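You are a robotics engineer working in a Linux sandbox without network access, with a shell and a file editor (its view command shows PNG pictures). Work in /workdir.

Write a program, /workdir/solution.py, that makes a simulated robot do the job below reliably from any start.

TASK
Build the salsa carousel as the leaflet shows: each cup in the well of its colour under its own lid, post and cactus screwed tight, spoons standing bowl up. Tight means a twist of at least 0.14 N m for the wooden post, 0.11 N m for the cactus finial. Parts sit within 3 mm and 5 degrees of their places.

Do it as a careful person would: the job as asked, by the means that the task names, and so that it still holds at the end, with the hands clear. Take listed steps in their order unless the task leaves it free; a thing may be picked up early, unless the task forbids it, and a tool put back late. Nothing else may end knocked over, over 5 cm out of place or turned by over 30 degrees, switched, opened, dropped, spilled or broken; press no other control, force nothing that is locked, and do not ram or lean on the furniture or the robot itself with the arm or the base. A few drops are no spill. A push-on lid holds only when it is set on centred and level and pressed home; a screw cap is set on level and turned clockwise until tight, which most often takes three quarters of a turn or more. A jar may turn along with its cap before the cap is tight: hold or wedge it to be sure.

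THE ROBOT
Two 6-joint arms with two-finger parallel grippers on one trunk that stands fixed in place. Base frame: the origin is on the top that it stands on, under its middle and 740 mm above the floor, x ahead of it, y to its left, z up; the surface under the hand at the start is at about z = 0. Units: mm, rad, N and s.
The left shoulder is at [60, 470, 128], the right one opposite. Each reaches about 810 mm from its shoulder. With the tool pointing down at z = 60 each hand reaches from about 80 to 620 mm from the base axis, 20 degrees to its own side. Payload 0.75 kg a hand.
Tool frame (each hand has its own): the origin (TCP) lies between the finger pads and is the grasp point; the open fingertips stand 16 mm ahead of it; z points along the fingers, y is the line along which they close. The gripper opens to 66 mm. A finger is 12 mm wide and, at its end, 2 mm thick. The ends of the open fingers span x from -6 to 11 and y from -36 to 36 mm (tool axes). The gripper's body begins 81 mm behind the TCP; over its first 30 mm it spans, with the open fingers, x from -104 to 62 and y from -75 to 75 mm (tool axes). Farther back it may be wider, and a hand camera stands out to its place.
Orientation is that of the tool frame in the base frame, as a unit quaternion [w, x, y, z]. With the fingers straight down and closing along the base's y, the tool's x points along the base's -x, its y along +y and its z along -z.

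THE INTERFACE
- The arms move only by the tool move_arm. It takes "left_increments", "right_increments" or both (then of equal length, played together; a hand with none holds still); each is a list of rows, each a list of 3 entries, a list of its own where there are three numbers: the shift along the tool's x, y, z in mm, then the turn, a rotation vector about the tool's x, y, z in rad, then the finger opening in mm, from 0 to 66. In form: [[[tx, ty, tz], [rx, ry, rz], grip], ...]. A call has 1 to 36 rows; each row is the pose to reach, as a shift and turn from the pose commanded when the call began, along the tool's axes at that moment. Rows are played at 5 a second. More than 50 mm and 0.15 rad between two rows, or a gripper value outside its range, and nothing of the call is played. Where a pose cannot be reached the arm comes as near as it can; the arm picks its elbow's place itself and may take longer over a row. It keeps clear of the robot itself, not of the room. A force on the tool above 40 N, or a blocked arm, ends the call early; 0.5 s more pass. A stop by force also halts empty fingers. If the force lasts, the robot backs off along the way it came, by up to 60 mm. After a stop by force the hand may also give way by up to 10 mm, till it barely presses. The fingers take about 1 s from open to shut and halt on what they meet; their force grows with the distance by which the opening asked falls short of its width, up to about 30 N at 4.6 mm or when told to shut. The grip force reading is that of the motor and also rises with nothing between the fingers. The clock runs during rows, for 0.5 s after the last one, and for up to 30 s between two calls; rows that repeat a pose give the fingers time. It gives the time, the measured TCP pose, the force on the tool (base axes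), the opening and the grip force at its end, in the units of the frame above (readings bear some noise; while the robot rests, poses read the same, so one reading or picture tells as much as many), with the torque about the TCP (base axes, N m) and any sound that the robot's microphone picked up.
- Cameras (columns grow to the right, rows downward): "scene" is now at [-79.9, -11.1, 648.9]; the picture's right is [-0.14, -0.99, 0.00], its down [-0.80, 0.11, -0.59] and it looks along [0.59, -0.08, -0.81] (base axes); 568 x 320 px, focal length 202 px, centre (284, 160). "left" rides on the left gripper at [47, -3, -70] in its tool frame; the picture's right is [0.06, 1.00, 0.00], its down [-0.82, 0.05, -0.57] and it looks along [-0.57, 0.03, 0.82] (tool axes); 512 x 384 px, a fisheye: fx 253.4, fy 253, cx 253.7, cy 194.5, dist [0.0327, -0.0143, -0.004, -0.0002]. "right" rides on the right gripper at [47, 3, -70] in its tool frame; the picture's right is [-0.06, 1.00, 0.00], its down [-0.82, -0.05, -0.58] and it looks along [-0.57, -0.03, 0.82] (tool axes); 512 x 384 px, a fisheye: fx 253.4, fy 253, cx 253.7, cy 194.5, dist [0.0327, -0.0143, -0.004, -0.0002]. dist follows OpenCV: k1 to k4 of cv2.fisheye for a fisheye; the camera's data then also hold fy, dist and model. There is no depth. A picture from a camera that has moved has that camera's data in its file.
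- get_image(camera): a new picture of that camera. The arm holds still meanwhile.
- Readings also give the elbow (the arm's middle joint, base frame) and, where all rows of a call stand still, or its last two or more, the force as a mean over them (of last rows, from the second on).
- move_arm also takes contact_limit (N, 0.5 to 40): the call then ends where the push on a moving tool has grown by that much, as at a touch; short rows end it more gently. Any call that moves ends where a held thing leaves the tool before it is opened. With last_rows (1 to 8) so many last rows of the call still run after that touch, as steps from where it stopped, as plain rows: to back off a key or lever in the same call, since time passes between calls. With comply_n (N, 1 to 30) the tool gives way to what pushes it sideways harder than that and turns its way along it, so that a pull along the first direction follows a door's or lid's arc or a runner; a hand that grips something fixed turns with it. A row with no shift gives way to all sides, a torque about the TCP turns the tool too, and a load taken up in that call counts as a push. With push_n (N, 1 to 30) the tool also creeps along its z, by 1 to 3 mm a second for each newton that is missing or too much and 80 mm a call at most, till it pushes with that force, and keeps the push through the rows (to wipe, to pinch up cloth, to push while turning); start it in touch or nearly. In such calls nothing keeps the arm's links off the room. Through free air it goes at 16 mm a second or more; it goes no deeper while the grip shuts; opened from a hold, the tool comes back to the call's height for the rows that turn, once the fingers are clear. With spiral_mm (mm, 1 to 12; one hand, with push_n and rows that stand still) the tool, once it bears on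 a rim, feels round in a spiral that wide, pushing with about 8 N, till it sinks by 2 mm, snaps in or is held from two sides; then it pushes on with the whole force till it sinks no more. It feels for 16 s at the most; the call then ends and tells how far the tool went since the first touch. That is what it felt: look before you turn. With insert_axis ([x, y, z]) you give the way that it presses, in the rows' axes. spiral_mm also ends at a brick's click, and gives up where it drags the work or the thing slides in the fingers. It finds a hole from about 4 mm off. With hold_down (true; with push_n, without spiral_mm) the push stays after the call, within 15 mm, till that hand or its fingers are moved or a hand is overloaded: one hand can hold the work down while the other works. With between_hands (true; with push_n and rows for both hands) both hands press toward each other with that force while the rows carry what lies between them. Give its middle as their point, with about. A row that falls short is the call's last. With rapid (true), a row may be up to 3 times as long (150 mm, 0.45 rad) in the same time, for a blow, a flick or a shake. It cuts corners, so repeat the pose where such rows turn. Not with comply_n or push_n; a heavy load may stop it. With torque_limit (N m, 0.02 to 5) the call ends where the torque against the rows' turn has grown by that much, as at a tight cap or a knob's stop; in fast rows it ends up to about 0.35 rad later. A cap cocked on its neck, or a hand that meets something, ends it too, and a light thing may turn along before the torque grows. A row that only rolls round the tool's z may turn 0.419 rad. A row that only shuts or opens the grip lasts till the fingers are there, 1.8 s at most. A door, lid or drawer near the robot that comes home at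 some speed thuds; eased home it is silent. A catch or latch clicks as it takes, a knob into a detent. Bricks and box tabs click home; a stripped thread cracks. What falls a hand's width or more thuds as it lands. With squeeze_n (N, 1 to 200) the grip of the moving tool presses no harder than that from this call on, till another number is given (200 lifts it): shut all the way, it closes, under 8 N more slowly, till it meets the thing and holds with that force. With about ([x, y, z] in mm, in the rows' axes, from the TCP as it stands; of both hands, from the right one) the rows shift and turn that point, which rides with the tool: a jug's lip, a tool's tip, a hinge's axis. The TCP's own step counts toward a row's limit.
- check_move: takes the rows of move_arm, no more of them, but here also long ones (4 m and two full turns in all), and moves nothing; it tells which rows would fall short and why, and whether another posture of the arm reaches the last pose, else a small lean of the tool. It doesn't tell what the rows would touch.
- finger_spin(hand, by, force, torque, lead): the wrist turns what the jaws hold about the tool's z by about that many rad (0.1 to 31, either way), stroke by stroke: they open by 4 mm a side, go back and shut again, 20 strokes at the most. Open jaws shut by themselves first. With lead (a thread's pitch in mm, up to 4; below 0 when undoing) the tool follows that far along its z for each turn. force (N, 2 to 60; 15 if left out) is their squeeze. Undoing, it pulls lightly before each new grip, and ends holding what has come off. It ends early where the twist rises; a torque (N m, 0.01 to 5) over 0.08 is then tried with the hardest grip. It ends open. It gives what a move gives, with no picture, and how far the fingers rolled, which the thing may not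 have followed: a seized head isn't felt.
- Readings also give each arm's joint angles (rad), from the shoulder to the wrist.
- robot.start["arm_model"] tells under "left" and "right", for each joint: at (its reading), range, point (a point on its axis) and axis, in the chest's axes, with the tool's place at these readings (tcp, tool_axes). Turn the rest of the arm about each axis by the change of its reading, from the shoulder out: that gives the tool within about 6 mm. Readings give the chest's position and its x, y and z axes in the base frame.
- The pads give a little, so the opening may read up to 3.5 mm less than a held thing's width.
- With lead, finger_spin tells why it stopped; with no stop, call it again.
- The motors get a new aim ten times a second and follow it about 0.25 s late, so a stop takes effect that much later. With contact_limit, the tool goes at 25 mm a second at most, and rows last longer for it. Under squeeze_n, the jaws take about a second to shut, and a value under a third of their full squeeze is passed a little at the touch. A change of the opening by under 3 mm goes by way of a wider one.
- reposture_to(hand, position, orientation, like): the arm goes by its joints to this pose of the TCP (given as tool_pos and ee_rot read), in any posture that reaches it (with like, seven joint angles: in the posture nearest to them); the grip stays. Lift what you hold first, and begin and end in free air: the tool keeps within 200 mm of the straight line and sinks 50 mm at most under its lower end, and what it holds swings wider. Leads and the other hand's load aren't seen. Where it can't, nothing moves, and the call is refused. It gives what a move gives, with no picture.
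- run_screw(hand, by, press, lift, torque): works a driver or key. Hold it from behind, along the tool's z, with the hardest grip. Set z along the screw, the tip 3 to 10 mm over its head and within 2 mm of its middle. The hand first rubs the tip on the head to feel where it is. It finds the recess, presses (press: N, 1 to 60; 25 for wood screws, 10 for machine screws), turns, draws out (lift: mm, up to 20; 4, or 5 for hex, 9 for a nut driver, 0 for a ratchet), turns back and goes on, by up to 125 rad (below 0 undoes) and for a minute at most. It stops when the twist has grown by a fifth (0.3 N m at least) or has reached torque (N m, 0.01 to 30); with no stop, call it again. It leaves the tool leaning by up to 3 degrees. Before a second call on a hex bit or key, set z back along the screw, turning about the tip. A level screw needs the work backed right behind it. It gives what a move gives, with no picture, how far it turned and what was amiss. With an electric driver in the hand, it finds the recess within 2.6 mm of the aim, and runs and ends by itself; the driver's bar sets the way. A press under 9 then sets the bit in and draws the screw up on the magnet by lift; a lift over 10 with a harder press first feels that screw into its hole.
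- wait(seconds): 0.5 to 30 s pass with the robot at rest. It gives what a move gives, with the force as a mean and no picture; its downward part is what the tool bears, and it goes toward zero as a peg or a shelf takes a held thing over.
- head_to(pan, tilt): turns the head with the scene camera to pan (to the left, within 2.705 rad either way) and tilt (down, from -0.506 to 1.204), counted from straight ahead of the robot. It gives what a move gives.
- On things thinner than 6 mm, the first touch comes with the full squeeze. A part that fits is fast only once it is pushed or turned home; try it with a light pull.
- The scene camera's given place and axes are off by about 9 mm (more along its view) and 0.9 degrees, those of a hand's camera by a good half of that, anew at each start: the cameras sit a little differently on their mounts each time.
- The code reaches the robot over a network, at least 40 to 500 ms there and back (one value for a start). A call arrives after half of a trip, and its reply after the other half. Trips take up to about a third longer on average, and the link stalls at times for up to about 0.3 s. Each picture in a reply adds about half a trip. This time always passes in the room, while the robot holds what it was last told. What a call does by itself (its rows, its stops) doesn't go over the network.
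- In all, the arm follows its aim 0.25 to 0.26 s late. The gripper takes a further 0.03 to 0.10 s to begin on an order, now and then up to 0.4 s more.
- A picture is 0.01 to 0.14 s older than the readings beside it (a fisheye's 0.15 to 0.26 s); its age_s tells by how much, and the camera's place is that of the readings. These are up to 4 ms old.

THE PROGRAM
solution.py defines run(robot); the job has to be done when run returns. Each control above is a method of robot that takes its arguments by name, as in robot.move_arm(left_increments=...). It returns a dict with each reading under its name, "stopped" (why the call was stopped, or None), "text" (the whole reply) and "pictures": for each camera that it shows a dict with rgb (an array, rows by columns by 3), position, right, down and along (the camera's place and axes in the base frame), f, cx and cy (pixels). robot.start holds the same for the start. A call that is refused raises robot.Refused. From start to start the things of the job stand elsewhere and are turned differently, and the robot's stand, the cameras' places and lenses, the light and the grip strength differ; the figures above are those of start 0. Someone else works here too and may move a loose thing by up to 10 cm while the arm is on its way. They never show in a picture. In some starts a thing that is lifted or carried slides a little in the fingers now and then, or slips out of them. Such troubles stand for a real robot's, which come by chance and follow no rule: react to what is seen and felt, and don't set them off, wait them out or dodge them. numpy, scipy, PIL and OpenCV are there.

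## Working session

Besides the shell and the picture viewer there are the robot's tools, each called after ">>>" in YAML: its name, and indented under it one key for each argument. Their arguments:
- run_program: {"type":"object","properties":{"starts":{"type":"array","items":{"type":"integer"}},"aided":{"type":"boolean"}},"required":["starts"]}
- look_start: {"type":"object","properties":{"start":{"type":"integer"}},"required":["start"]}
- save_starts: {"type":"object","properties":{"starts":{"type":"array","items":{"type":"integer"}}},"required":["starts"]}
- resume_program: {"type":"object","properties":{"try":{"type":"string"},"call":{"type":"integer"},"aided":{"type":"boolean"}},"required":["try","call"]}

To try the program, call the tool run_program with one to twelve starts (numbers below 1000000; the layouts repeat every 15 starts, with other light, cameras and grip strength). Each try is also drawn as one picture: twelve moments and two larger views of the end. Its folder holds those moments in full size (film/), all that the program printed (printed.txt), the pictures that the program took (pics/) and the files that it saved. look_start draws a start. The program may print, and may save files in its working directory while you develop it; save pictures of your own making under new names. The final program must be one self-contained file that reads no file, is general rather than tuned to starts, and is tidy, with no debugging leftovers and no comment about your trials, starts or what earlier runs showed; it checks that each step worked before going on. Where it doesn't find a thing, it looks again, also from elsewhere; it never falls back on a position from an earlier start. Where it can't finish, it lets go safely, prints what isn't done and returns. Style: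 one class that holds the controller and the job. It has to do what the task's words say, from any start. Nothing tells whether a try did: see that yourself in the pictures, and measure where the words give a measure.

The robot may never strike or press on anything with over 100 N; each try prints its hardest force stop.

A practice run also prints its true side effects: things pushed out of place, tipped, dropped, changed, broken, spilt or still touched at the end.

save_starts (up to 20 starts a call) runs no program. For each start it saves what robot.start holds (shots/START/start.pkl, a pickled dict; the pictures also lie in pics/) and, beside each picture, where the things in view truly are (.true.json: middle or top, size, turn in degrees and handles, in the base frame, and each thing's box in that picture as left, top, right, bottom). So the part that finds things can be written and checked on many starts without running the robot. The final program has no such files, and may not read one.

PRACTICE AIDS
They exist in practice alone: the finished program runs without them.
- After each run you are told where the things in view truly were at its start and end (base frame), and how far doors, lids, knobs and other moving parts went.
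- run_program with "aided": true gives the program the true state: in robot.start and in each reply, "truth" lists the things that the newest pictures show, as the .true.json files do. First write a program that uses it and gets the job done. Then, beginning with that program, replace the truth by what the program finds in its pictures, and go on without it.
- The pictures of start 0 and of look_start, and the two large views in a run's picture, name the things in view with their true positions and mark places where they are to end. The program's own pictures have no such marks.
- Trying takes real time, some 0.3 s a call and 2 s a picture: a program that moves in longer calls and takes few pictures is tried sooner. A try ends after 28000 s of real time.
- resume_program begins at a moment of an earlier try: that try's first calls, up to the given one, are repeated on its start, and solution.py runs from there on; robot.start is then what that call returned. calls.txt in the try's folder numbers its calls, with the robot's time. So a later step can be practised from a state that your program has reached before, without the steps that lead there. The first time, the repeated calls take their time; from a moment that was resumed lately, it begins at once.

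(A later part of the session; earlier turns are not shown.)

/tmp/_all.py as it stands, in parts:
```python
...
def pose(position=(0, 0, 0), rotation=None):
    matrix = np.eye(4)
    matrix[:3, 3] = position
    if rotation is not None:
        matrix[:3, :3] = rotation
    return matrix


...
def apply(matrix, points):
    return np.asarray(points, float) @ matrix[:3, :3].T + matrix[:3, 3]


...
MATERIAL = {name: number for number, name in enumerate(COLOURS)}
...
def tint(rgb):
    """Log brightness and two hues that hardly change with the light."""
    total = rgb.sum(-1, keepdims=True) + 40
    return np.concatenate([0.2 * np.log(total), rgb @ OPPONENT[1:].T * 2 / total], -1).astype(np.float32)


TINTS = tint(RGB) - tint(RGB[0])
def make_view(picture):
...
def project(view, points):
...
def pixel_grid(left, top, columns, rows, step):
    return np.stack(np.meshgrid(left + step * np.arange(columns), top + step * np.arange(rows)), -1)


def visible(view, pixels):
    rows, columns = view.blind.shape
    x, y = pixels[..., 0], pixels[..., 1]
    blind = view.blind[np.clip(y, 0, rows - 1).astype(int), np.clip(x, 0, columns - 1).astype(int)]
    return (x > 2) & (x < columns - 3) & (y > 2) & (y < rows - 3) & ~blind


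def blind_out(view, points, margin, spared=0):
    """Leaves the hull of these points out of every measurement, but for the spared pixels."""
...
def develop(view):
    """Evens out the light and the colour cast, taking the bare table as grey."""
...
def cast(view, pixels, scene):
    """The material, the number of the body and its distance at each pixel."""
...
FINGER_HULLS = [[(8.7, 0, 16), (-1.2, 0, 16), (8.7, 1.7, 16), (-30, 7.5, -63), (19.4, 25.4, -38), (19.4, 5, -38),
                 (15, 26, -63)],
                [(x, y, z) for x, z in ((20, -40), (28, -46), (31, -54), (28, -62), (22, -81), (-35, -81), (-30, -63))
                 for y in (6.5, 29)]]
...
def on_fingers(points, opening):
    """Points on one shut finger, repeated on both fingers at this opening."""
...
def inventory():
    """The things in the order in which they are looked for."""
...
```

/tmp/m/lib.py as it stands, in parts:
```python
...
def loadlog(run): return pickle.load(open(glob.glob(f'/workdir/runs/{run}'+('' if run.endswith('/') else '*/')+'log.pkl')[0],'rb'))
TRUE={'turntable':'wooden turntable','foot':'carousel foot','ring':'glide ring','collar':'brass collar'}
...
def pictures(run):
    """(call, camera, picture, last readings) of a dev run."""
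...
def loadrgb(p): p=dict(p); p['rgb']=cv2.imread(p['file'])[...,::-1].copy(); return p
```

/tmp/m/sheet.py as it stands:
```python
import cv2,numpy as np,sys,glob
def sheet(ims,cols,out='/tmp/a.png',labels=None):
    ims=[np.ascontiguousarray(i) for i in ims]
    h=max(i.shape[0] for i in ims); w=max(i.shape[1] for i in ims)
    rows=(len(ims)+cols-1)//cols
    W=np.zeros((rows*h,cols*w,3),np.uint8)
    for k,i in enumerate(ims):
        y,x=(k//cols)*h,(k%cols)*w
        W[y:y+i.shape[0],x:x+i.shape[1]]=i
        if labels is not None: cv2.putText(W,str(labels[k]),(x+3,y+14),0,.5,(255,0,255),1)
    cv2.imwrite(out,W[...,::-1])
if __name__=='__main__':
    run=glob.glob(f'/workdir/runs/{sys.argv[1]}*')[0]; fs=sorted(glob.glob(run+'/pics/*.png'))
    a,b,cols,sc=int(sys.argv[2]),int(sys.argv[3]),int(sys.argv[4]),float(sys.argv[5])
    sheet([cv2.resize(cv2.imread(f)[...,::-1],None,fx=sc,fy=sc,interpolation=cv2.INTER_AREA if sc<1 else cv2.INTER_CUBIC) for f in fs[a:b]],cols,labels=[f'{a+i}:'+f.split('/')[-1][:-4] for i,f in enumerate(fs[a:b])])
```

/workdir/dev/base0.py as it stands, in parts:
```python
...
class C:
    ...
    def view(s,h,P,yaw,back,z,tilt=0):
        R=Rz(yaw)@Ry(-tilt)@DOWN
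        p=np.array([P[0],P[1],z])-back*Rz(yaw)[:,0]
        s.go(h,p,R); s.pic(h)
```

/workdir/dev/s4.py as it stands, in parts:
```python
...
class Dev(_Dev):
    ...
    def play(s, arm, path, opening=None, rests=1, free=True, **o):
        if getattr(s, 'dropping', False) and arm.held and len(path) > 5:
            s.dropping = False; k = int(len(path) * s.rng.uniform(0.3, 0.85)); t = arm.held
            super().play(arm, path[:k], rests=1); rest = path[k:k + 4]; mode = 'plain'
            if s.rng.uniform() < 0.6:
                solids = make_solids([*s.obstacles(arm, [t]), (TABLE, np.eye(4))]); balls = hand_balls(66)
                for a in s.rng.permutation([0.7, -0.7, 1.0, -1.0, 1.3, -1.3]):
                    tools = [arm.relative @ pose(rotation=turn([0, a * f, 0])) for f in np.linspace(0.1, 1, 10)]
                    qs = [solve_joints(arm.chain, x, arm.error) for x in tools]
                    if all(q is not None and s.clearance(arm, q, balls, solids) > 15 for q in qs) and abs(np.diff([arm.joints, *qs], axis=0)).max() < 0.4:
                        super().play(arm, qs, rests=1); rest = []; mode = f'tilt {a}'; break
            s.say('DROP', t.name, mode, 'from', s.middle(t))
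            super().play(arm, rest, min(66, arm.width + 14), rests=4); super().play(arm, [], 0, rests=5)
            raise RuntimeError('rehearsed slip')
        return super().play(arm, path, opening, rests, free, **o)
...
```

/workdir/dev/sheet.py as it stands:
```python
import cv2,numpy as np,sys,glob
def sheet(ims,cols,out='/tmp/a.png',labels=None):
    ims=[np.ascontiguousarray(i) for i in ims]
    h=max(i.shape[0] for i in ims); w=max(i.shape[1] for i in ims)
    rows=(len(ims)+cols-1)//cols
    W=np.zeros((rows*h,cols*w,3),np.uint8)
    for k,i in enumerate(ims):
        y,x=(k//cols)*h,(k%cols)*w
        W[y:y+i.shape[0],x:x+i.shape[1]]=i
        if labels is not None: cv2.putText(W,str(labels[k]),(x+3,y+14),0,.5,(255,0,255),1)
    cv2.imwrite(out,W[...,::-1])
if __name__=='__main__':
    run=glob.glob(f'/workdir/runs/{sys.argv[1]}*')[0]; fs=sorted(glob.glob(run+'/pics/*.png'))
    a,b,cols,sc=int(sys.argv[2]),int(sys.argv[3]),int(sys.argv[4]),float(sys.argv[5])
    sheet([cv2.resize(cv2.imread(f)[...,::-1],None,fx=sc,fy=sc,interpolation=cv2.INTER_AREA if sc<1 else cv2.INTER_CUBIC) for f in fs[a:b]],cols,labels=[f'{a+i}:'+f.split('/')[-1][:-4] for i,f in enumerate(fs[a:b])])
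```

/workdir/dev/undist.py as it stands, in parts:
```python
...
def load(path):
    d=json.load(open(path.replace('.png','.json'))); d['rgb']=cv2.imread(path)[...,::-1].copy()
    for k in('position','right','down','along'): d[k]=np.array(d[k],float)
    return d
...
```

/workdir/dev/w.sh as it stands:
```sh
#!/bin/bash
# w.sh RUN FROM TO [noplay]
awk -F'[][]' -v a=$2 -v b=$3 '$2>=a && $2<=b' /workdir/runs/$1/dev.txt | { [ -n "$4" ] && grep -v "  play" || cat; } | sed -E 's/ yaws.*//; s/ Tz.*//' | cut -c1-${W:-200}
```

```bash
cd /workdir/runs; for d in 019_*; do echo "== $d"; grep -E "DROP|TEXT.*left the tool|\] truth |SETBACK" $d/dev.txt | grep -v "rehearsed\|left the tool; the commanded pose is now the measured one')" | sed -E "s/RuntimeError//; s/ < advance.*//; s/TEXT move_arm stopped in (row [0-9]+).*/REAL SLIP \1/" | cut -c1-120 | awk '{k=$0; sub(/^\[[0-9]+\] /,"",k); if (k!=p) print; p=k}'; done
```

```text
== 019_start76
[119] DROP red cup tilt -0.7 from [ 328.5 -189.2  109. ]
[122] truth red cup ([215.0, -342.0, 28.0], 90)
[207] DROP green cup tilt 0.7 from [ 80.5 -47.1 103.1]
[210] truth green cup ([25.0, -78.0, 28.0], 90)
[230] SETBACK ('no grasp takes the green cup to its place') fit
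[241] SETBACK ('the blue cup does not show where it was') reach_for < pick < fit
[246] truth blue cup ([146.0, -88.0, 23.0], 0)
[271] SETBACK ('no grasp takes the green cup to its place') fit
== 019_start77
[116] DROP blue cup plain from [ 306.9 -414.8  122.8]
[119] truth blue cup ([311.0, -409.0, 23.0], 0)
[175] DROP yellow cup tilt -0.7 from [240.6  -9.9 141.2]
[178] truth yellow cup ([54.0, -56.0, 28.0], 69)
[257] SETBACK ('the right arm was stopped: it fell short') play < play < play < slide < home_in < reach_for
[278] DROP red cup tilt -0.7 from [171.7  45.3 124.6]
[281] truth red cup ([-2704.0, 10723.0, -60739.0], 87)
[291] SETBACK ('no grasp takes the red cup to its place') fit
[304] SETBACK ('the right arm was stopped: it fell short') play < play < play < slide < home_in < reach_for
== 019_start78
[67] REAL SLIP row 8
[68] truth turntable ([42.0, 249.0, 17.0], 0)
[154] DROP yellow cup plain from [250.1   2.4 103.1]
[157] truth yellow cup ([251.0, 6.0, 60.0], 15)
[200] DROP green cup plain from [183.4   2.4 138.3]
[203] truth green cup ([195.0, 4.0, 90.0], 40)
[295] SETBACK ('no grasp takes the green cup to its place') fit
[298] truth green cup ([195.0, 4.0, 90.0], 39)
[322] SETBACK ('no grasp takes the green cup to its place') fit
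[325] truth green cup ([195.0, 4.0, 90.0], 39)
[371] SETBACK ('no grasp takes the green cup to its place') fit
[373] truth green cup ([195.0, 4.0, 90.0], 40)
[396] SETBACK ('the green cup does not show where it was') reach_for < pick < fit
== 019_start79
[35] SETBACK ('the foot does not show where it was') reach_for < choose_site
[37] truth foot ([357.0, 12.0, 39.0], 0)
[218] DROP blue cup tilt -1.3 from [ 478.3 -220.5  154.8]
[221] truth blue cup ([479.0, -219.0, 29.0], 68)
[262] SETBACK ('the blue cup does not show where it was') reach_for < pick < set_aside < set_aside < fit
[282] DROP yellow cup tilt -0.7 from [342.6 162.6 133.4]
[285] truth yellow cup ([327.0, 274.0, 23.0], 180)
[372] SETBACK ('the blue cup does not show where it was') reach_for < pick < set_aside < set_aside < fit
== 019_start80
[111] DROP blue cup plain from [355.7 -62.7 191.3]
[114] truth blue cup ([418.0, -223.0, 29.0], 68)
[185] DROP yellow cup tilt -0.7 from [182.7  28.5 104.8]
[188] truth yellow cup ([125.0, -71.0, 28.0], 90)
[274] DROP green cup plain from [224.4  80.1  97.4]
[277] truth green cup ([138.0, 139.0, 23.0], 180)
[397] DROP red cup tilt -1.0 from [ 316.9 -213.9  177.6]
[400] truth red cup ([298.0, -214.0, 23.0], 0)
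[437] DROP green lid plain from [266.8 -87.5 122. ]
[440] truth green lid ([272.0, -86.0, 29.0], 69)
[465] DROP blue lid tilt -0.7 from [277.5  36.9 142.6]
[468] truth blue lid ([281.0, 12.0, 59.0], 55)
[517] SETBACK ('the blue lid does not show where it was') reach_for < pick < fit
[533] REAL SLIP row 6
[559] SETBACK ('the blue lid does not show where it was') reach_for < pick < fit
[561] truth blue lid ([273.0, 0.0, 57.0], 102)
[656] SETBACK ('no grasp takes the blue lid to its place') fit
== 019_start81
[131] DROP green cup plain from [401.4  29.2 136.2]
[134] truth green cup ([416.0, 33.0, 59.0], 14)
[179] DROP yellow cup tilt -0.7 from [445.   33.7 132.1]
[182] truth yellow cup ([446.0, 55.0, 60.0], 68)
[338] DROP red lid plain from [310.3  16.9 139.5]
[341] truth red lid ([138.0, -140.0, 14.0], 139)
== 019_start82
[33] truth ring ([264.0, 550.0, 4.0], 0)
[156] DROP green cup tilt -1.3 from [ 259.  -263.6  128.7]
[159] truth green cup ([301.0, -197.0, 28.0], 90)
[209] SETBACK ('the right arm was stopped: it fell short') play < play < play < slide < home_in < reach_for
[363] DROP green lid tilt -0.7 from [268.8   4.9 156.3]
[366] truth green lid ([267.0, -1.0, 86.0], 0)
[439] SETBACK ('the green lid cannot be found') tour
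[472] truth green lid ([267.0, -1.0, 86.0], 0)
[499] SETBACK ('the green lid cannot be found') tour
[533] truth green lid ([267.0, -1.0, 86.0], 0)
[560] SETBACK ('the green lid cannot be found') tour
[594] truth green lid ([267.0, -1.0, 86.0], 0)
[621] SETBACK ('the green lid cannot be found') tour
[655] truth green lid ([267.0, -1.0, 86.0], 0)
[682] SETBACK ('the green lid cannot be found') tour
[716] truth green lid ([267.0, -1.0, 86.0], 0)
[743] SETBACK ('the green lid cannot be found') tour
== 019_start83
[162] DROP green cup tilt -0.7 from [395.  -70.9 104.3]
[165] truth green cup ([465.0, -21.0, 23.0], 0)
[228] DROP red cup tilt -0.7 from [ 307.1 -125.1  147.3]
[231] truth red cup ([354.0, -174.0, 23.0], 180)
[310] REAL SLIP row 9
[311] truth red cup ([133.0, 102.0, 23.0], 0)
[352] DROP yellow lid tilt -0.7 from [246.7 -61.7 137.1]
[355] truth yellow lid ([271.0, -54.0, 50.0], 128)
[549] DROP blue lid plain from [248.3 -57.9 141.9]
[552] truth blue lid ([269.0, -68.0, 48.0], 135)
[579] DROP red lid plain from [ 474.2 -278.8  141.1]
[582] truth red lid ([476.0, -265.0, 14.0], 0)
[630] DROP green lid plain from [234.8 -39.5 161. ]
[633] truth green lid ([247.0, -15.0, 61.0], 78)
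== 019_start84
[135] DROP red cup plain from [277.9 -79.8 134.7]
[138] truth red cup ([101.0, -133.0, 23.0], 0)
[165] SETBACK ('no grasp takes the red cup to its place') fit
[221] DROP green cup plain from [ 320.3 -369.4  174.6]
[224] truth green cup ([248.0, -213.0, 28.0], 90)
[280] SETBACK ('no grasp takes the red cup to its place') fit
[282] truth red cup ([101.0, -133.0, 23.0], 0)
[321] DROP green lid tilt -0.7 from [ 476.2 -212.8  154.2]
[324] truth green lid ([473.0, -273.0, 14.0], 0)
[386] DROP red lid tilt -1.0 from [ 345.7 -183.5  143.1]
[389] truth red lid ([288.0, -144.0, 14.0], 139)
== 019_start85
[39] truth ring ([460.0, -31.0, 4.0], 0)
[59] SETBACK ('the ring does not show where it was') reach_for < pick < fit
[63] truth ring ([404.0, -56.0, 4.0], 0)
[160] DROP red cup plain from [ 325.6 -244.   107.1]
[163] truth red cup ([322.0, -247.0, 23.0], 0)
[304] DROP green lid plain from [ 437.5 -163.4  175.6]
[307] truth green lid ([437.0, -162.0, 14.0], 0)
== 019_start86
[35] truth post None
[227] DROP red lid tilt -0.7 from [330.7 -12.1 135.6]
[230] truth red lid ([360.0, -68.0, 14.0], 139)
[263] SETBACK ('no grasp takes the red lid to its place') fit
[279] DROP blue lid tilt -0.7 from [157.3  99.3 101.2]
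[282] truth blue lid ([138.0, 83.0, 14.0], 0)
[312] SETBACK ('no grasp takes the red lid to its place') fit
[358] DROP green lid tilt -0.7 from [ 353.6 -181.9  123.4]
[361] truth green lid ([357.0, -177.0, 14.0], 0)
[390] SETBACK ('no grasp takes the red lid to its place') fit
== 019_start87
[122] REAL SLIP row 8
[123] truth red cup ([274.0, -430.0, 28.0], 90)
[223] DROP yellow cup tilt -0.7 from [225.8 -67.9 104. ]
[226] truth yellow cup ([233.0, -51.0, 59.0], 13)
[307] SETBACK ('the yellow lid does not show where it was') reach_for < pick < fit
[309] truth yellow lid ([194.0, -543.0, 14.0], 0)
[349] DROP blue lid tilt -0.7 from [ 330.8 -113.3  162.9]
[352] truth blue lid ([395.0, -115.0, 19.0], 16)
[403] DROP red lid plain from [265.4   6.6 132.6]
[406] truth red lid ([259.0, 9.0, 90.0], 16)
[453] DROP green lid plain from [379.1 -62.9 124.6]
[456] truth green lid ([467.0, -56.0, 14.0], 0)
```

```bash
cd /workdir/dev; cat lib.py; cat replay.py; ls ../runs/019_start87/pics | head -8; cat mock2.py | cut -c1-220
```

```text
import os,pickle,glob,time,json,sys
os.environ.setdefault('OMP_NUM_THREADS','1'); os.environ.setdefault('OPENBLAS_NUM_THREADS','1')
_d=os.path.dirname(os.path.abspath(__file__))
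def source(): return ''.join(open(f).read() for f in sorted(glob.glob(_d+'/p[0-9]_*.py')))
open('/tmp/_all.py','w').write(source())
exec(compile(source(),'/tmp/_all.py','exec'))
from sheet import sheet
np.set_printoptions(precision=2,suppress=True,linewidth=200)
def Rq(q): return Rotation.from_quat([q[1],q[2],q[3],q[0]]).as_matrix()
def loadlog(run): return pickle.load(open(glob.glob(f'/workdir/runs/{run}'+('' if run.endswith('/') else '*/')+'log.pkl')[0],'rb'))
TRUE={'turntable':'wooden turntable','foot':'carousel foot','ring':'glide ring','collar':'brass collar'}
for c in WELL_COLOURS: TRUE[c+' cup']=c+' salsa cup'; TRUE[c+' lid']=c+' cup lid'
def overlay(b,view,z=1.5):
    im=cv2.resize(np.clip(view.rgb,0,255).astype(np.uint8),None,fx=z,fy=z,interpolation=cv2.INTER_CUBIC)
    bl=cv2.resize(view.blind.astype(np.uint8),im.shape[1::-1],interpolation=cv2.INTER_NEAREST)>0; im[bl]=im[bl]//2+np.array([0,0,60],np.uint8)
    view.pose=b.place(view.camera)
    for t in b.things.values():
        if not t.found: continue
        w=b.place(t); e=body_edges(view,t.body,w,b.scene(but=[t])); col={True:(0,255,0),False:(255,0,0),None:(255,0,255)}[getattr(t,'seen',None)]
        for u in project(view,apply(w,e.points)): cv2.circle(im,(int(((u[0]+.5)*z-.5)*16),int(((u[1]+.5)*z-.5)*16)),12,col,-1,cv2.LINE_AA,4)
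    return im
def rundir(run): return glob.glob(f'/workdir/runs/{run}'+('' if run.endswith('/') else '*/'))[0]
def pictures(run):
    """(call, camera, picture, last readings) of a dev run."""
    L=loadlog(run); fs=[f for f in sorted(glob.glob(rundir(run)+'pics/*.png'),key=lambda f:int(os.path.basename(f).split('_')[0])) if not os.path.basename(f).startswith('000')]; out=[]; last=None
    fs=fs[len(fs)-sum(e[1]=='get_image' for e in L):]
    for e in L:
        if e[1]=='get_image':
            c=e[2]['camera']; p=dict(e[3]['pictures'][c]); f=fs[len(out)]; assert c in f; p['file']=f; out.append((e[0],c,p,last))
        elif e[1] in('move_arm','head_to','wait','finger_spin'): last=e[3]
    return out
def loadrgb(p): p=dict(p); p['rgb']=cv2.imread(p['file'])[...,::-1].copy(); return p
"""replay.py RUN CKCALL LASTCALL : runs the present code from a checkpoint against the logged replies (moves may not match)."""
from lib import *
run_,first,last=sys.argv[1]+'/',int(sys.argv[2]),int(sys.argv[3])
L=[e for e in loadlog(run_) if e[1] not in('play','look') and e[0]>first]; P={n:p for n,c,p,l in pictures(run_)}
class Fake:
    start=pickle.load(open('/workdir/shots/1/start.pkl','rb')); Refused=ZeroDivisionError; i=0; last=None; b=None
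    def __getattr__(s,name):
        def call(**k):
            if name=='get_image':
                while L[Fake.i][1]!=name: Fake.last=L[Fake.i][3]; Fake.b.read(Fake.last); Fake.i+=1
            elif L[Fake.i][1]!=name or (name=='move_arm' and {r[2] for v in k.values() if isinstance(v,list) for r in v}!={r[2] for v in L[Fake.i][2].values() if isinstance(v,list) for r in v} and Fake.last):
                Fake.b.robot.n-=1; return Fake.last
            e=L[Fake.i]; Fake.i+=1; r=dict(e[3]); Fake.b.robot.n=e[0]
            if e[0]>last: raise KeyError('end of replay')
            if name=='get_image': r['pictures']={k['camera']:loadrgb(P[e[0]])}
            else: Fake.last=r
            return r
        return call
out=f'/tmp/rp{sys.argv[1]}'; os.makedirs(out,exist_ok=True); os.chdir(out)
exec(open('/workdir/dev/devwrap.py').read()); RESUME=f'{rundir(run_)}ck_{first:04d}.pkl'
Fake.b=b=dev_start(Fake(),RESUME)
_play=CarouselBuilder.play
def tolerant(s,arm,*a,**k):
    try: return _play(s,arm,*a,**k)
    except RuntimeError as e:
        if 'fell short' not in str(e): raise
        return Fake.last
CarouselBuilder.play=tolerant
try: b.build()
except (KeyError,IndexError) as e: print(repr(e))
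000_left.json
000_left.png
000_right.json
000_right.png
000_scene.json
000_scene.png
002_left.json
002_left.png
"""Mock runs from real surveys, and with fallen things."""
from mock import *
import __main__
def lay_from(ck):
    d=pickle.load(open(ck,'rb')); pl=lambda n: np.eye(4) if n is None else pl(n.parent)@n.relative
    return {n:pl(t) for n,t in d['things'].items()}
def fallen_case(k,name,seed):
    rng=np.random.default_rng(seed); b=Mock(LAY[k]); t=b.things[name]; order=b.undone()
    b.choose_site()
    for o in order[:order.index(t)]:
        seat=[s for s in o.seats if not any(s is x.seat for x in order)][0]; b.put(o,b.things[o.host],seat,np.zeros(6)); o.seat=seat; o.tight=True; o.confirmed=True
    b.things['foot'].marker=b.things['turntable']; solids=make_solids([*b.scene([t]),*b.stands()]); a,c=b.middle(t),b.place(b.things['foot'])[:3,3]
    opts=[x for x in stances(t,True) if lean_of(x)>1]; opts+=[x for x in opts if lean_of(x)>170]*8
    while True:
        p=(a+rng.uniform()*(c-a)+rng.normal(0,50,3))*[1,1,0]; w=pose(p)@opts[rng.integers(len(opts))]
        if distances(solids,apply(w,t.body.points)).min()>0 and np.linalg.norm(p-c)>105+t.body.bound*.3 and on_table(p): break
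    b.put(t,None,w,np.zeros(6)); t.astray=True; b.notes=[]; t0=time.time(); out=io.StringIO(); t.tight=True
    with contextlib.redirect_stdout(out):
        try: ok=b.persist(lambda: b.fit(t) if b.setbacks<2 else 1/0)
        except ZeroDivisionError: ok=False
    print(k,name,seed,p.round(),round(lean_of(w)),'gap',round(distances(solids,apply(w,t.body.points)).min()),'OK' if ok else 'FAILED',round(time.time()-t0),'s',' '.join(b.notes)[:300],sorted(set(out.getvalue().split('\n
if __name__=='__main__':
    if sys.argv[1]=='ck': dry(0,lay_from(sys.argv[2]))
    else:
        for seed in range(int(sys.argv[1]),int(sys.argv[2])): fallen_case(seed%15,['red lid','blue cup','third spoon','post','cactus','green lid','yellow cup'][seed%7],seed)
```

```bash
cd /workdir/dev; cat > t_area.py <<'EOF'
from lib import *
INV={d['name']:d for d in inventory()}
def looks(run,lo=0,hi=9999):
    L=loadlog(run); P={n:p for n,c,p,l in pictures(run)}; T={e[0]:e[3].get('truth') for e in L if e[1]=='get_image'}
    for e in L:
        if e[1]=='look' and lo<=e[0]<=hi:
            d=e[3]; v=make_view(loadrgb(P[e[0]])); v.pose=d['camera']
            for hull in FINGER_HULLS:
                for f in on_fingers(hull,d['width']): blind_out(v,apply(d['tool'],f),3)
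            develop(v); t=T[e[0]]; t={x['name']:x for x in (t['things'] if isinstance(t,dict) else t or [])}
            yield e[0],v,d,t
def presence(view, body, where, others):
    corners = project(view, apply(where, body.points))
    step = np.ptp(corners, axis=0).max() / 24
    pixels = pixel_grid(*corners.min(0), 25, 25, step).reshape(-1, 2)
    pixels = pixels[visible(view, pixels)]
    shown = view.tint[tuple(pixels.astype(int).T[::-1])]
    (material, owner, _), (behind, _, _) = cast(view, pixels, [(body, where), *others]), cast(view, pixels, others)
    gap = (TINTS[material] - TINTS[behind]) * (material != MATERIAL['mixed'])[:,None]
    return ((shown - TINTS[behind]) * gap).sum() / ((gap ** 2).sum()+1e-6), (gap**2).sum()
if __name__=='__main__':
    out=[]
    for run in sys.argv[2:]:
        for n,v,d,t in looks(run+'/'):
            for name,(w,seen) in d['things'].items():
                if seen:
                    others=[(INV[k]['body'],x) for k,(x,_) in d['things'].items() if k!=name]
                    e,g=presence(v,INV[name]['body'],w,others); x=t.get(TRUE.get(name))
                    err=np.linalg.norm(apply(w,INV[name]['body'].middle)-x['centre']) if x else -1
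                    out.append((run,n,name,e,g,err,np.linalg.norm(w[:3,3]-v.pose[:3,3]),d['held']==name))
    pickle.dump(out,open(sys.argv[1],'wb'))
EOF
(time python3 t_area.py /tmp/ar0.pkl 019_start87 019_start83 019_start77 019_start80 018_start42 018_start51 &  python3 t_area.py /tmp/ar1.pkl 019_start78 019_start84 019_start86 017_start32 018_start46 018_start54; wait) 2>&1 | tail -5
cat > t_area2.py <<'EOF'
import pickle,numpy as np
o=pickle.load(open('/tmp/ar0.pkl','rb'))+pickle.load(open('/tmp/ar1.pkl','rb'))
for k in ['lid','cup','ring','collar','turntable','post','cactus','spoon','foot','rack','block']:
    e=np.array([x[3] for x in o if x[2].endswith(k) and x[5]<22]); print(k,len(e),np.percentile(e,[0,.5,2,10,50,90]).round(2))
print('false');
for x in o:
    if x[5]>=22 and x[2][-3:] in('lid','cup'): print(x[0],x[1],x[2],np.round(x[3:7],2))
print('low true')
for x in sorted([x for x in o if x[5]<22 and x[2][-3:] in('lid','cup')],key=lambda x:x[3])[:25]: print(x[0],x[1],x[2],np.round(x[3:7],2),x[7])
EOF
python3 t_area2.py | cut -c1-150 | head -120
```

```text
real	2m19.043s
user	2m11.728s
sys	0m3.844s
lid 2245 [0.23 0.35 0.48 0.63 0.84 1.01]
cup 2855 [-0.11  0.2   0.34  0.51  0.76  0.9 ]
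ring 108 [-0.21  0.01  0.2   0.25  0.47  0.77]
collar 856 [-0.11  0.26  0.36  0.47  0.81  0.99]
turntable 1055 [0.47 0.55 0.65 0.72 0.83 0.97]
post 324 [0.54 0.61 0.68 0.77 0.95 1.03]
cactus 289 [0.51 0.56 0.6  0.68 0.8  0.9 ]
spoon 732 [0.17 0.44 0.51 0.63 0.78 0.88]
foot 840 [-16.59  -0.14   0.     0.     0.     0.96]
rack 338 [0.   0.69 0.78 0.83 0.92 0.97]
block 77 [0.45 0.47 0.53 0.7  0.87 1.  ]
false
019_start87 460 green lid [7.0000e-02 1.7820e+01 1.4835e+02 2.4193e+02]
019_start87 463 green lid [1.2000e-01 2.1450e+01 1.4773e+02 2.6403e+02]
019_start87 466 green lid [7.0000e-02 1.7930e+01 1.4774e+02 2.3502e+02]
019_start83 556 blue lid [1.3000e-01 6.0610e+01 5.6530e+01 2.4149e+02]
019_start83 559 blue lid [1.2000e-01 4.4390e+01 5.5560e+01 2.7255e+02]
019_start83 562 blue lid [1.0000e-01 5.8160e+01 5.5620e+01 2.0934e+02]
019_start83 564 blue lid [1.0000e-01 6.0310e+01 5.5570e+01 2.3987e+02]
019_start83 591 blue lid [1.2000e-01 4.4650e+01 5.6310e+01 2.7515e+02]
019_start83 638 blue lid [1.2000e-01 4.0600e+01 5.6120e+01 2.8187e+02]
019_start83 638 green lid [1.200e-01 1.986e+01 9.789e+01 2.383e+02]
019_start83 640 blue lid [1.1000e-01 4.7110e+01 5.6100e+01 2.9585e+02]
019_start83 640 green lid [1.0000e-01 1.9700e+01 9.7900e+01 2.7106e+02]
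019_start83 642 blue lid [1.0000e-01 2.5520e+01 5.6030e+01 2.6153e+02]
019_start83 642 green lid [1.2000e-01 1.9290e+01 9.7800e+01 2.1375e+02]
019_start83 644 blue lid [1.1000e-01 4.0920e+01 5.5980e+01 2.7832e+02]
019_start83 644 green lid [1.1000e-01 1.9400e+01 9.7790e+01 2.3564e+02]
019_start77 289 red cup [1.200000e-01 2.080000e+00 6.174771e+04 2.542700e+02]
019_start77 295 red cup [9.00000e-02 5.50000e-01 6.17461e+04 2.48430e+02]
019_start77 297 red cup [1.800000e-01 5.300000e-01 6.174587e+04 2.466400e+02]
019_start80 444 green lid [2.0000e-02 2.1620e+01 7.8510e+01 2.3422e+02]
019_start80 447 green lid [6.0000e-02 1.8060e+01 7.7380e+01 2.1681e+02]
019_start80 449 green lid [8.0000e-02 1.9030e+01 7.7190e+01 2.4318e+02]
019_start80 452 green lid [1.0000e-02 2.1860e+01 7.7210e+01 2.3114e+02]
019_start80 456 green lid [1.3000e-01 9.9700e+00 7.8300e+01 2.3445e+02]
019_start80 474 green lid [7.0000e-02 2.0640e+01 7.8910e+01 1.7325e+02]
019_start80 477 green lid [4.000e-02 2.233e+01 7.891e+01 1.676e+02]
019_start80 480 green lid [5.0000e-02 2.2230e+01 7.8860e+01 1.6484e+02]
019_start80 483 green lid [7.000e-02 2.285e+01 7.879e+01 1.633e+02]
019_start80 488 green lid [9.0000e-02 1.6730e+01 7.8770e+01 1.7747e+02]
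019_start80 492 green lid [3.0000e-02 1.7580e+01 7.8770e+01 1.6622e+02]
019_start80 496 green lid [5.0000e-02 2.2480e+01 7.8770e+01 1.6509e+02]
019_start80 504 green lid [7.000e-02 2.143e+01 7.879e+01 2.083e+02]
019_start80 508 green lid [7.0000e-02 2.1860e+01 7.8690e+01 2.3308e+02]
019_start80 512 green lid [7.0000e-02 1.7950e+01 7.8640e+01 2.1719e+02]
019_start80 514 green lid [9.0000e-02 1.9290e+01 7.8540e+01 2.4234e+02]
019_start80 517 green lid [1.2000e-01 2.4130e+01 7.8410e+01 1.4292e+02]
019_start80 520 green lid [1.1000e-01 2.1600e+01 7.8470e+01 1.4401e+02]
019_start80 522 green lid [5.000e-02 1.556e+01 7.848e+01 1.060e+02]
019_start80 524 green lid [5.000e-02 1.417e+01 7.848e+01 8.152e+01]
019_start80 526 green lid [ 0.09 14.27 78.39 79.27]
019_start80 531 green lid [ 0.11  9.79 77.79 66.64]
019_start80 559 green lid [1.1000e-01 1.6930e+01 7.8390e+01 1.6163e+02]
019_start80 561 green lid [9.0000e-02 2.0600e+01 7.8410e+01 2.2285e+02]
019_start80 564 green lid [6.000e-02 2.070e+01 7.841e+01 1.708e+02]
019_start80 566 green lid [6.0000e-02 2.0600e+01 7.8420e+01 1.7382e+02]
019_start80 572 green lid [  0.19  23.11  78.25 166.23]
019_start80 574 green lid [4.0000e-02 2.1760e+01 7.8340e+01 2.0634e+02]
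019_start80 577 green lid [4.000e-02 2.200e+01 7.835e+01 2.057e+02]
019_start80 582 blue lid [  0.78  22.47  44.43 203.54]
019_start80 582 green lid [7.0000e-02 2.0120e+01 7.8410e+01 1.7673e+02]
019_start80 584 blue lid [  0.45  45.81  25.1  172.79]
019_start80 584 green lid [3.0000e-02 1.5230e+01 7.8550e+01 1.8553e+02]
019_start80 587 green lid [8.0000e-02 2.0290e+01 7.8590e+01 2.1978e+02]
019_start80 592 green lid [6.0000e-02 2.1680e+01 7.8600e+01 2.0559e+02]
019_start80 598 blue lid [  0.92  25.67  41.31 205.37]
019_start80 598 green lid [3.0000e-02 2.1690e+01 7.8570e+01 1.5986e+02]
019_start80 601 green lid [5.0000e-02 2.1370e+01 7.8560e+01 1.7036e+02]
019_start80 603 green lid [7.0000e-02 2.0710e+01 7.8580e+01 1.7855e+02]
019_start80 609 blue lid [  0.83  31.53  39.16 201.14]
019_start80 609 green lid [8.000e-02 1.890e+01 7.869e+01 1.792e+02]
019_start80 611 green lid [7.0000e-02 2.1940e+01 7.8690e+01 1.7506e+02]
019_start80 613 green lid [7.000e-02 2.049e+01 7.870e+01 1.899e+02]
019_start80 619 blue lid [  0.78  21.92  44.49 202.15]
019_start80 619 green lid [8.0000e-02 2.0120e+01 7.8730e+01 1.7581e+02]
019_start80 621 green lid [8.0000e-02 2.1500e+01 7.8750e+01 1.7699e+02]
019_start80 624 blue lid [  0.47  52.62  27.42 189.82]
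019_start80 624 green lid [4.0000e-02 1.6640e+01 7.8630e+01 1.8696e+02]
019_start80 631 green lid [8.0000e-02 1.9930e+01 7.8620e+01 1.7739e+02]
019_start80 635 green lid [4.0000e-02 2.1570e+01 7.8630e+01 1.6808e+02]
019_start80 640 green lid [6.0000e-02 2.1060e+01 7.8630e+01 1.7678e+02]
019_start80 642 green lid [3.0000e-02 2.1780e+01 7.8630e+01 1.6335e+02]
019_start80 647 green lid [  0.2   23.98  78.6  170.53]
019_start80 651 green lid [6.0000e-02 1.8440e+01 7.8680e+01 1.9363e+02]
019_start80 656 green lid [4.0000e-02 2.1160e+01 7.9350e+01 2.1152e+02]
019_start80 660 green lid [8.0000e-02 2.0550e+01 7.9470e+01 2.1496e+02]
019_start80 662 green lid [8.0000e-02 2.0370e+01 7.9470e+01 2.1472e+02]
019_start80 689 green lid [9.0000e-02 2.0760e+01 7.9550e+01 2.1419e+02]
019_start80 691 green lid [8.0000e-02 2.0370e+01 7.9580e+01 2.1436e+02]
019_start80 693 green lid [7.0000e-02 2.0370e+01 7.9630e+01 2.1489e+02]
019_start80 695 green lid [8.0000e-02 2.0570e+01 7.9670e+01 2.1522e+02]
019_start80 697 green lid [8.0000e-02 2.0370e+01 7.9670e+01 2.1394e+02]
019_start80 699 green lid [8.0000e-02 2.0570e+01 7.9680e+01 2.1508e+02]
019_start78 322 green cup [  0.65  35.99  71.04 239.59]
019_start78 330 green cup [  0.41  47.27  63.44 206.92]
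019_start78 398 green cup [  0.65  51.91  37.54 225.85]
019_start78 402 green cup [  0.67  52.37  37.49 227.19]
019_start78 406 green cup [  0.67  51.85  38.02 229.33]
019_start78 410 green cup [  0.66  51.96  38.18 227.25]
019_start84 144 red cup [4.1000e-01 2.2000e-01 1.6750e+02 2.5702e+02]
019_start84 167 red cup [4.0000e-01 1.5000e-01 1.6736e+02 2.4522e+02]
019_start84 169 red cup [4.0000e-01 2.2000e-01 1.6769e+02 2.4724e+02]
019_start84 199 red cup [  0.39   0.48 168.83 247.07]
019_start84 203 red cup [  0.27   0.4  169.44 249.35]
019_start84 211 red cup [2.4000e-01 3.7000e-01 1.6976e+02 2.4827e+02]
low true
018_start46 305 blue cup [-1.1000e-01  1.5300e+00  2.7200e+00  2.7206e+02] False
018_start51 219 yellow cup [-6.0000e-02  9.0000e-02  5.5400e+00  1.6515e+02] False
018_start51 740 yellow cup [  0.     0.     6.48 288.37] False
018_start54 693 green cup [  0.     0.     4.03 285.27] False
018_start51 735 yellow cup [2.0000e-02 3.1000e-01 6.4600e+00 2.9063e+02] False
018_start51 729 yellow cup [4.000e-02 1.600e-01 6.380e+00 2.899e+02] False
018_start46 246 yellow cup [9.0000e-02 2.2000e-01 1.3200e+00 1.6872e+02] False
018_start42 290 yellow cup [1.0000e-01 3.1000e-01 1.2120e+01 2.1625e+02] False
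018_start51 748 yellow cup [1.1000e-01 3.0000e-02 6.5200e+00 2.9052e+02] False
018_start46 303 blue cup [1.2000e-01 1.7800e+00 2.6700e+00 2.8815e+02] False
019_start84 458 red cup [1.7000e-01 1.5900e+00 6.2200e+00 1.7477e+02] False
018_start51 340 red cup [1.8000e-01 1.1000e-01 5.8100e+00 2.4396e+02] False
018_start51 228 yellow cup [1.9000e-01 1.2000e-01 5.6100e+00 2.0094e+02] False
```

```bash
cd /workdir/dev; W=190 ./w.sh 019_start78 200 412 noplay | grep -E "search|look.*green cup'|SETB|PLAN green|LOSE" | sed -E 's/(turntable|collar|(red|blue|yellow) (cup|lid)|green lid|rack|[a-z]+ spoon):[0-9.\/!]+ //g' | head -70; ls ../runs/019_start78/ov | tail -42 | tr '\n' ' '
```

```text
[202] SETBACK RuntimeError('rehearsed slip') play < travel < insert < insert < fit < advance
[203] LOSE green cup
[208] look left ['green cup'] False FAIL:green cup  green cup err [-85.3  43.5 -35. ] tilt 40/0.1
[208] LOSE green cup
[208] search left green cup True [177.2 -26.5  27.5] 0.0
[208] LOSE green cup
[211] search right green cup True [201.2  31.7  27.5] 0.0
[214] look left ['green cup'] False FAIL:green cup  green cup err [-13.7  16.2 -62.5] tilt 40/90.0
[214] LOSE green cup
[214] search left green cup True [205.8  -4.1  27.5] 0.0
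[214] LOSE green cup
[217] search scene green cup True [199.7 -16.3  27.5] 0.0
[219] look left ['green cup'] False FAIL:green cup  green cup err [ 16.2  -0.3 -
[219] LOSE green cup
[219] search left green cup True [192.   -0.8  27.5] 0.0
[222] PLAN green cup None cpu 0.3
[222] PLAN green cup None cpu 0.8
[222] PLAN green cup None cpu 1.0
[243] PLAN green cup None cpu 0.5
[243] PLAN green cup None cpu 1.2
[243] PLAN green cup None cpu 1.1
[266] PLAN green cup None cpu 0.3
[266] PLAN green cup None cpu 0.6
[266] PLAN green cup None cpu 0.6
[295] PLAN green cup None cpu 0.3
[295] PLAN green cup None cpu 0.7
[295] SETBACK RuntimeError('no grasp takes the green cup to its place') fit < advance < logged
[298] look right ['green cup'] False FAIL:green cup,collar  green cup err [ 19.8 -19.  -65.1] tilt 39/99.7
[298] LOSE green cup
[298] search right green cup True [185.5  37.9  27.5] 0.0
[298] LOSE green cup
[301] search left green cup True [195. -11.  46.] -1.0
[304] look right ['green cup'] False FAIL:collar  green cup err [  0. -15. -67.] tilt 39/180.0
[307] look left ['green cup'] False FAIL:yellow cup,green cup,collar  green cup err [  0. -15. -67.] tilt 39/180.0
[307] LOSE green cup
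[307] search left green cup True [191.1  12.6  46. ] -1.0
[307] LOSE green cup
[310] search scene green cup True [194.5   0.6  27.5] 0.0
[312] look right ['green cup'] False FAIL:green cup,collar  green cup err [-16.8 -19.7 -62.5] tilt 39/90.0
[312] LOSE green cup
[312] search right green cup True [170.4   1.   27.5] 0.0
[312] LOSE green cup
[315] search scene green cup True [189.8  -0.1  27.5] 0.0
[317] look right ['green cup'] False FAIL:green cup,collar  green cup err [ 17.  -10.  -62.5] tilt 39/90.0
[317] LOSE green cup
[317] search right green cup True [172.   22.3  27.5] 0.0
[317] LOSE green cup
[320] search scene green cup True [183.7  -5.7  27.5] 0.0
[322] look left ['green cup'] True green cup:0.50/11.1/10.9 FAIL:  green cup err [ 15.5 -17.1 -67.2] t
[322] PLAN green cup None cpu 0.3
[322] PLAN green cup None cpu 1.0
[322] SETBACK RuntimeError('no grasp takes the green cup to its place') fit < advance < logged
[325] look right ['green cup'] False FAIL:green cup,collar  green cup err [ 15.5 -17.1 -67.2] tilt 39/96.4
[325] LOSE green cup
[325] search right green cup True [180.6  24.1  27.5] 0.0
[328] look left ['green cup'] False FAIL:green cup  green cup err [ -3.4  43.  -
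[330] look left ['green cup'] True green cup:0.45/7.2/3.9 FAIL:collar  green cup err [ -4.7  34.1 -53.3] tilt 39/109.1
[351] PLAN green cup None cpu 0.3
[351] PLAN green cup None cpu 1.1
[351] PLAN green cup None cpu 1.1
[371] PLAN green cup None cpu 0.4
[371] PLAN green cup None cpu 1.4
[371] SETBACK RuntimeError('no grasp takes the green cup to its place') fit < advance < logged
[373] look left ['green cup'] False FAIL:green cup  green cup err [ -4.7  34.1 -
[373] LOSE green cup
[373] search left green cup True [192.  -19.6  27.5] 0.0
[373] LOSE green cup
[376] search right green cup True [184.9   8.9  27.5] 0.0
[379] look left ['green cup'] False FAIL:yellow cup,green cup  green cup err [-32.3  -1.1 -62.5] tilt 40
[379] LOSE green cup
0286.jpg 0288.jpg 0295.jpg 0298.jpg 0304.jpg 0307.jpg 0312.jpg 0317.jpg 0322.jpg 0325.jpg 0328.jpg 0330.jpg 0332.jpg 0334.jpg 0337.jpg 0340.jpg 0342.jpg 0344.jpg 0351.jpg 0353.jpg 0355.jpg 0357.jpg 0360.jpg 0362.jpg 0364.jpg 0371.jpg 0373.jpg 0379.jpg 0384.jpg 0389.jpg 0394.jpg 0396.jpg 0398.jpg 0400.jpg 0402.jpg 0404.jpg 0406.jpg 0408.jpg 0410.jpg 0412.jpg 0414.jpg 0418.jpg 
```

```bash
cd /workdir/dev; cat > _v.py <<'EOF'
import sys,cv2,os
from sheet import sheet
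ims=[];lab=[]
sc=float(sys.argv[2])
for a in sys.argv[3:]:
    r,n=a.split(':'); f=f'/workdir/runs/{r if "_" in r else "019_start"+r}/ov/{int(n):04d}.jpg'
    if os.path.exists(f): ims.append(cv2.resize(cv2.resize(cv2.imread(f)[...,::-1],(768,576)),None,fx=sc,fy=sc,interpolation=cv2.INTER_AREA)); lab.append(a)
    else: print('no',a)
sheet(ims,int(sys.argv[1]),labels=lab)
EOF
ls ../runs/019_start79/ov | tail -30 | tr '\n' ' '; ls ../runs/019_start86/ov | tail -8 | tr '\n' ' ';  python3 _v.py 3 0.7 78:208 78:214 78:398 80:477 80:514 80:561 76:216 77:256 83:556
```

```text
0322.jpg 0324.jpg 0329.jpg 0334.jpg 0338.jpg 0340.jpg 0343.jpg 0346.jpg 0348.jpg 0350.jpg 0359.jpg 0361.jpg 0363.jpg 0365.jpg 0370.jpg 0372.jpg 0374.jpg 0376.jpg 0378.jpg 0382.jpg 0384.jpg 0386.jpg 0388.jpg 0390.jpg 0392.jpg 0394.jpg 0396.jpg 0398.jpg 0400.jpg 0402.jpg 0384.jpg 0390.jpg 0392.jpg 0394.jpg 0396.jpg 0398.jpg 0400.jpg 0402.jpg 
```

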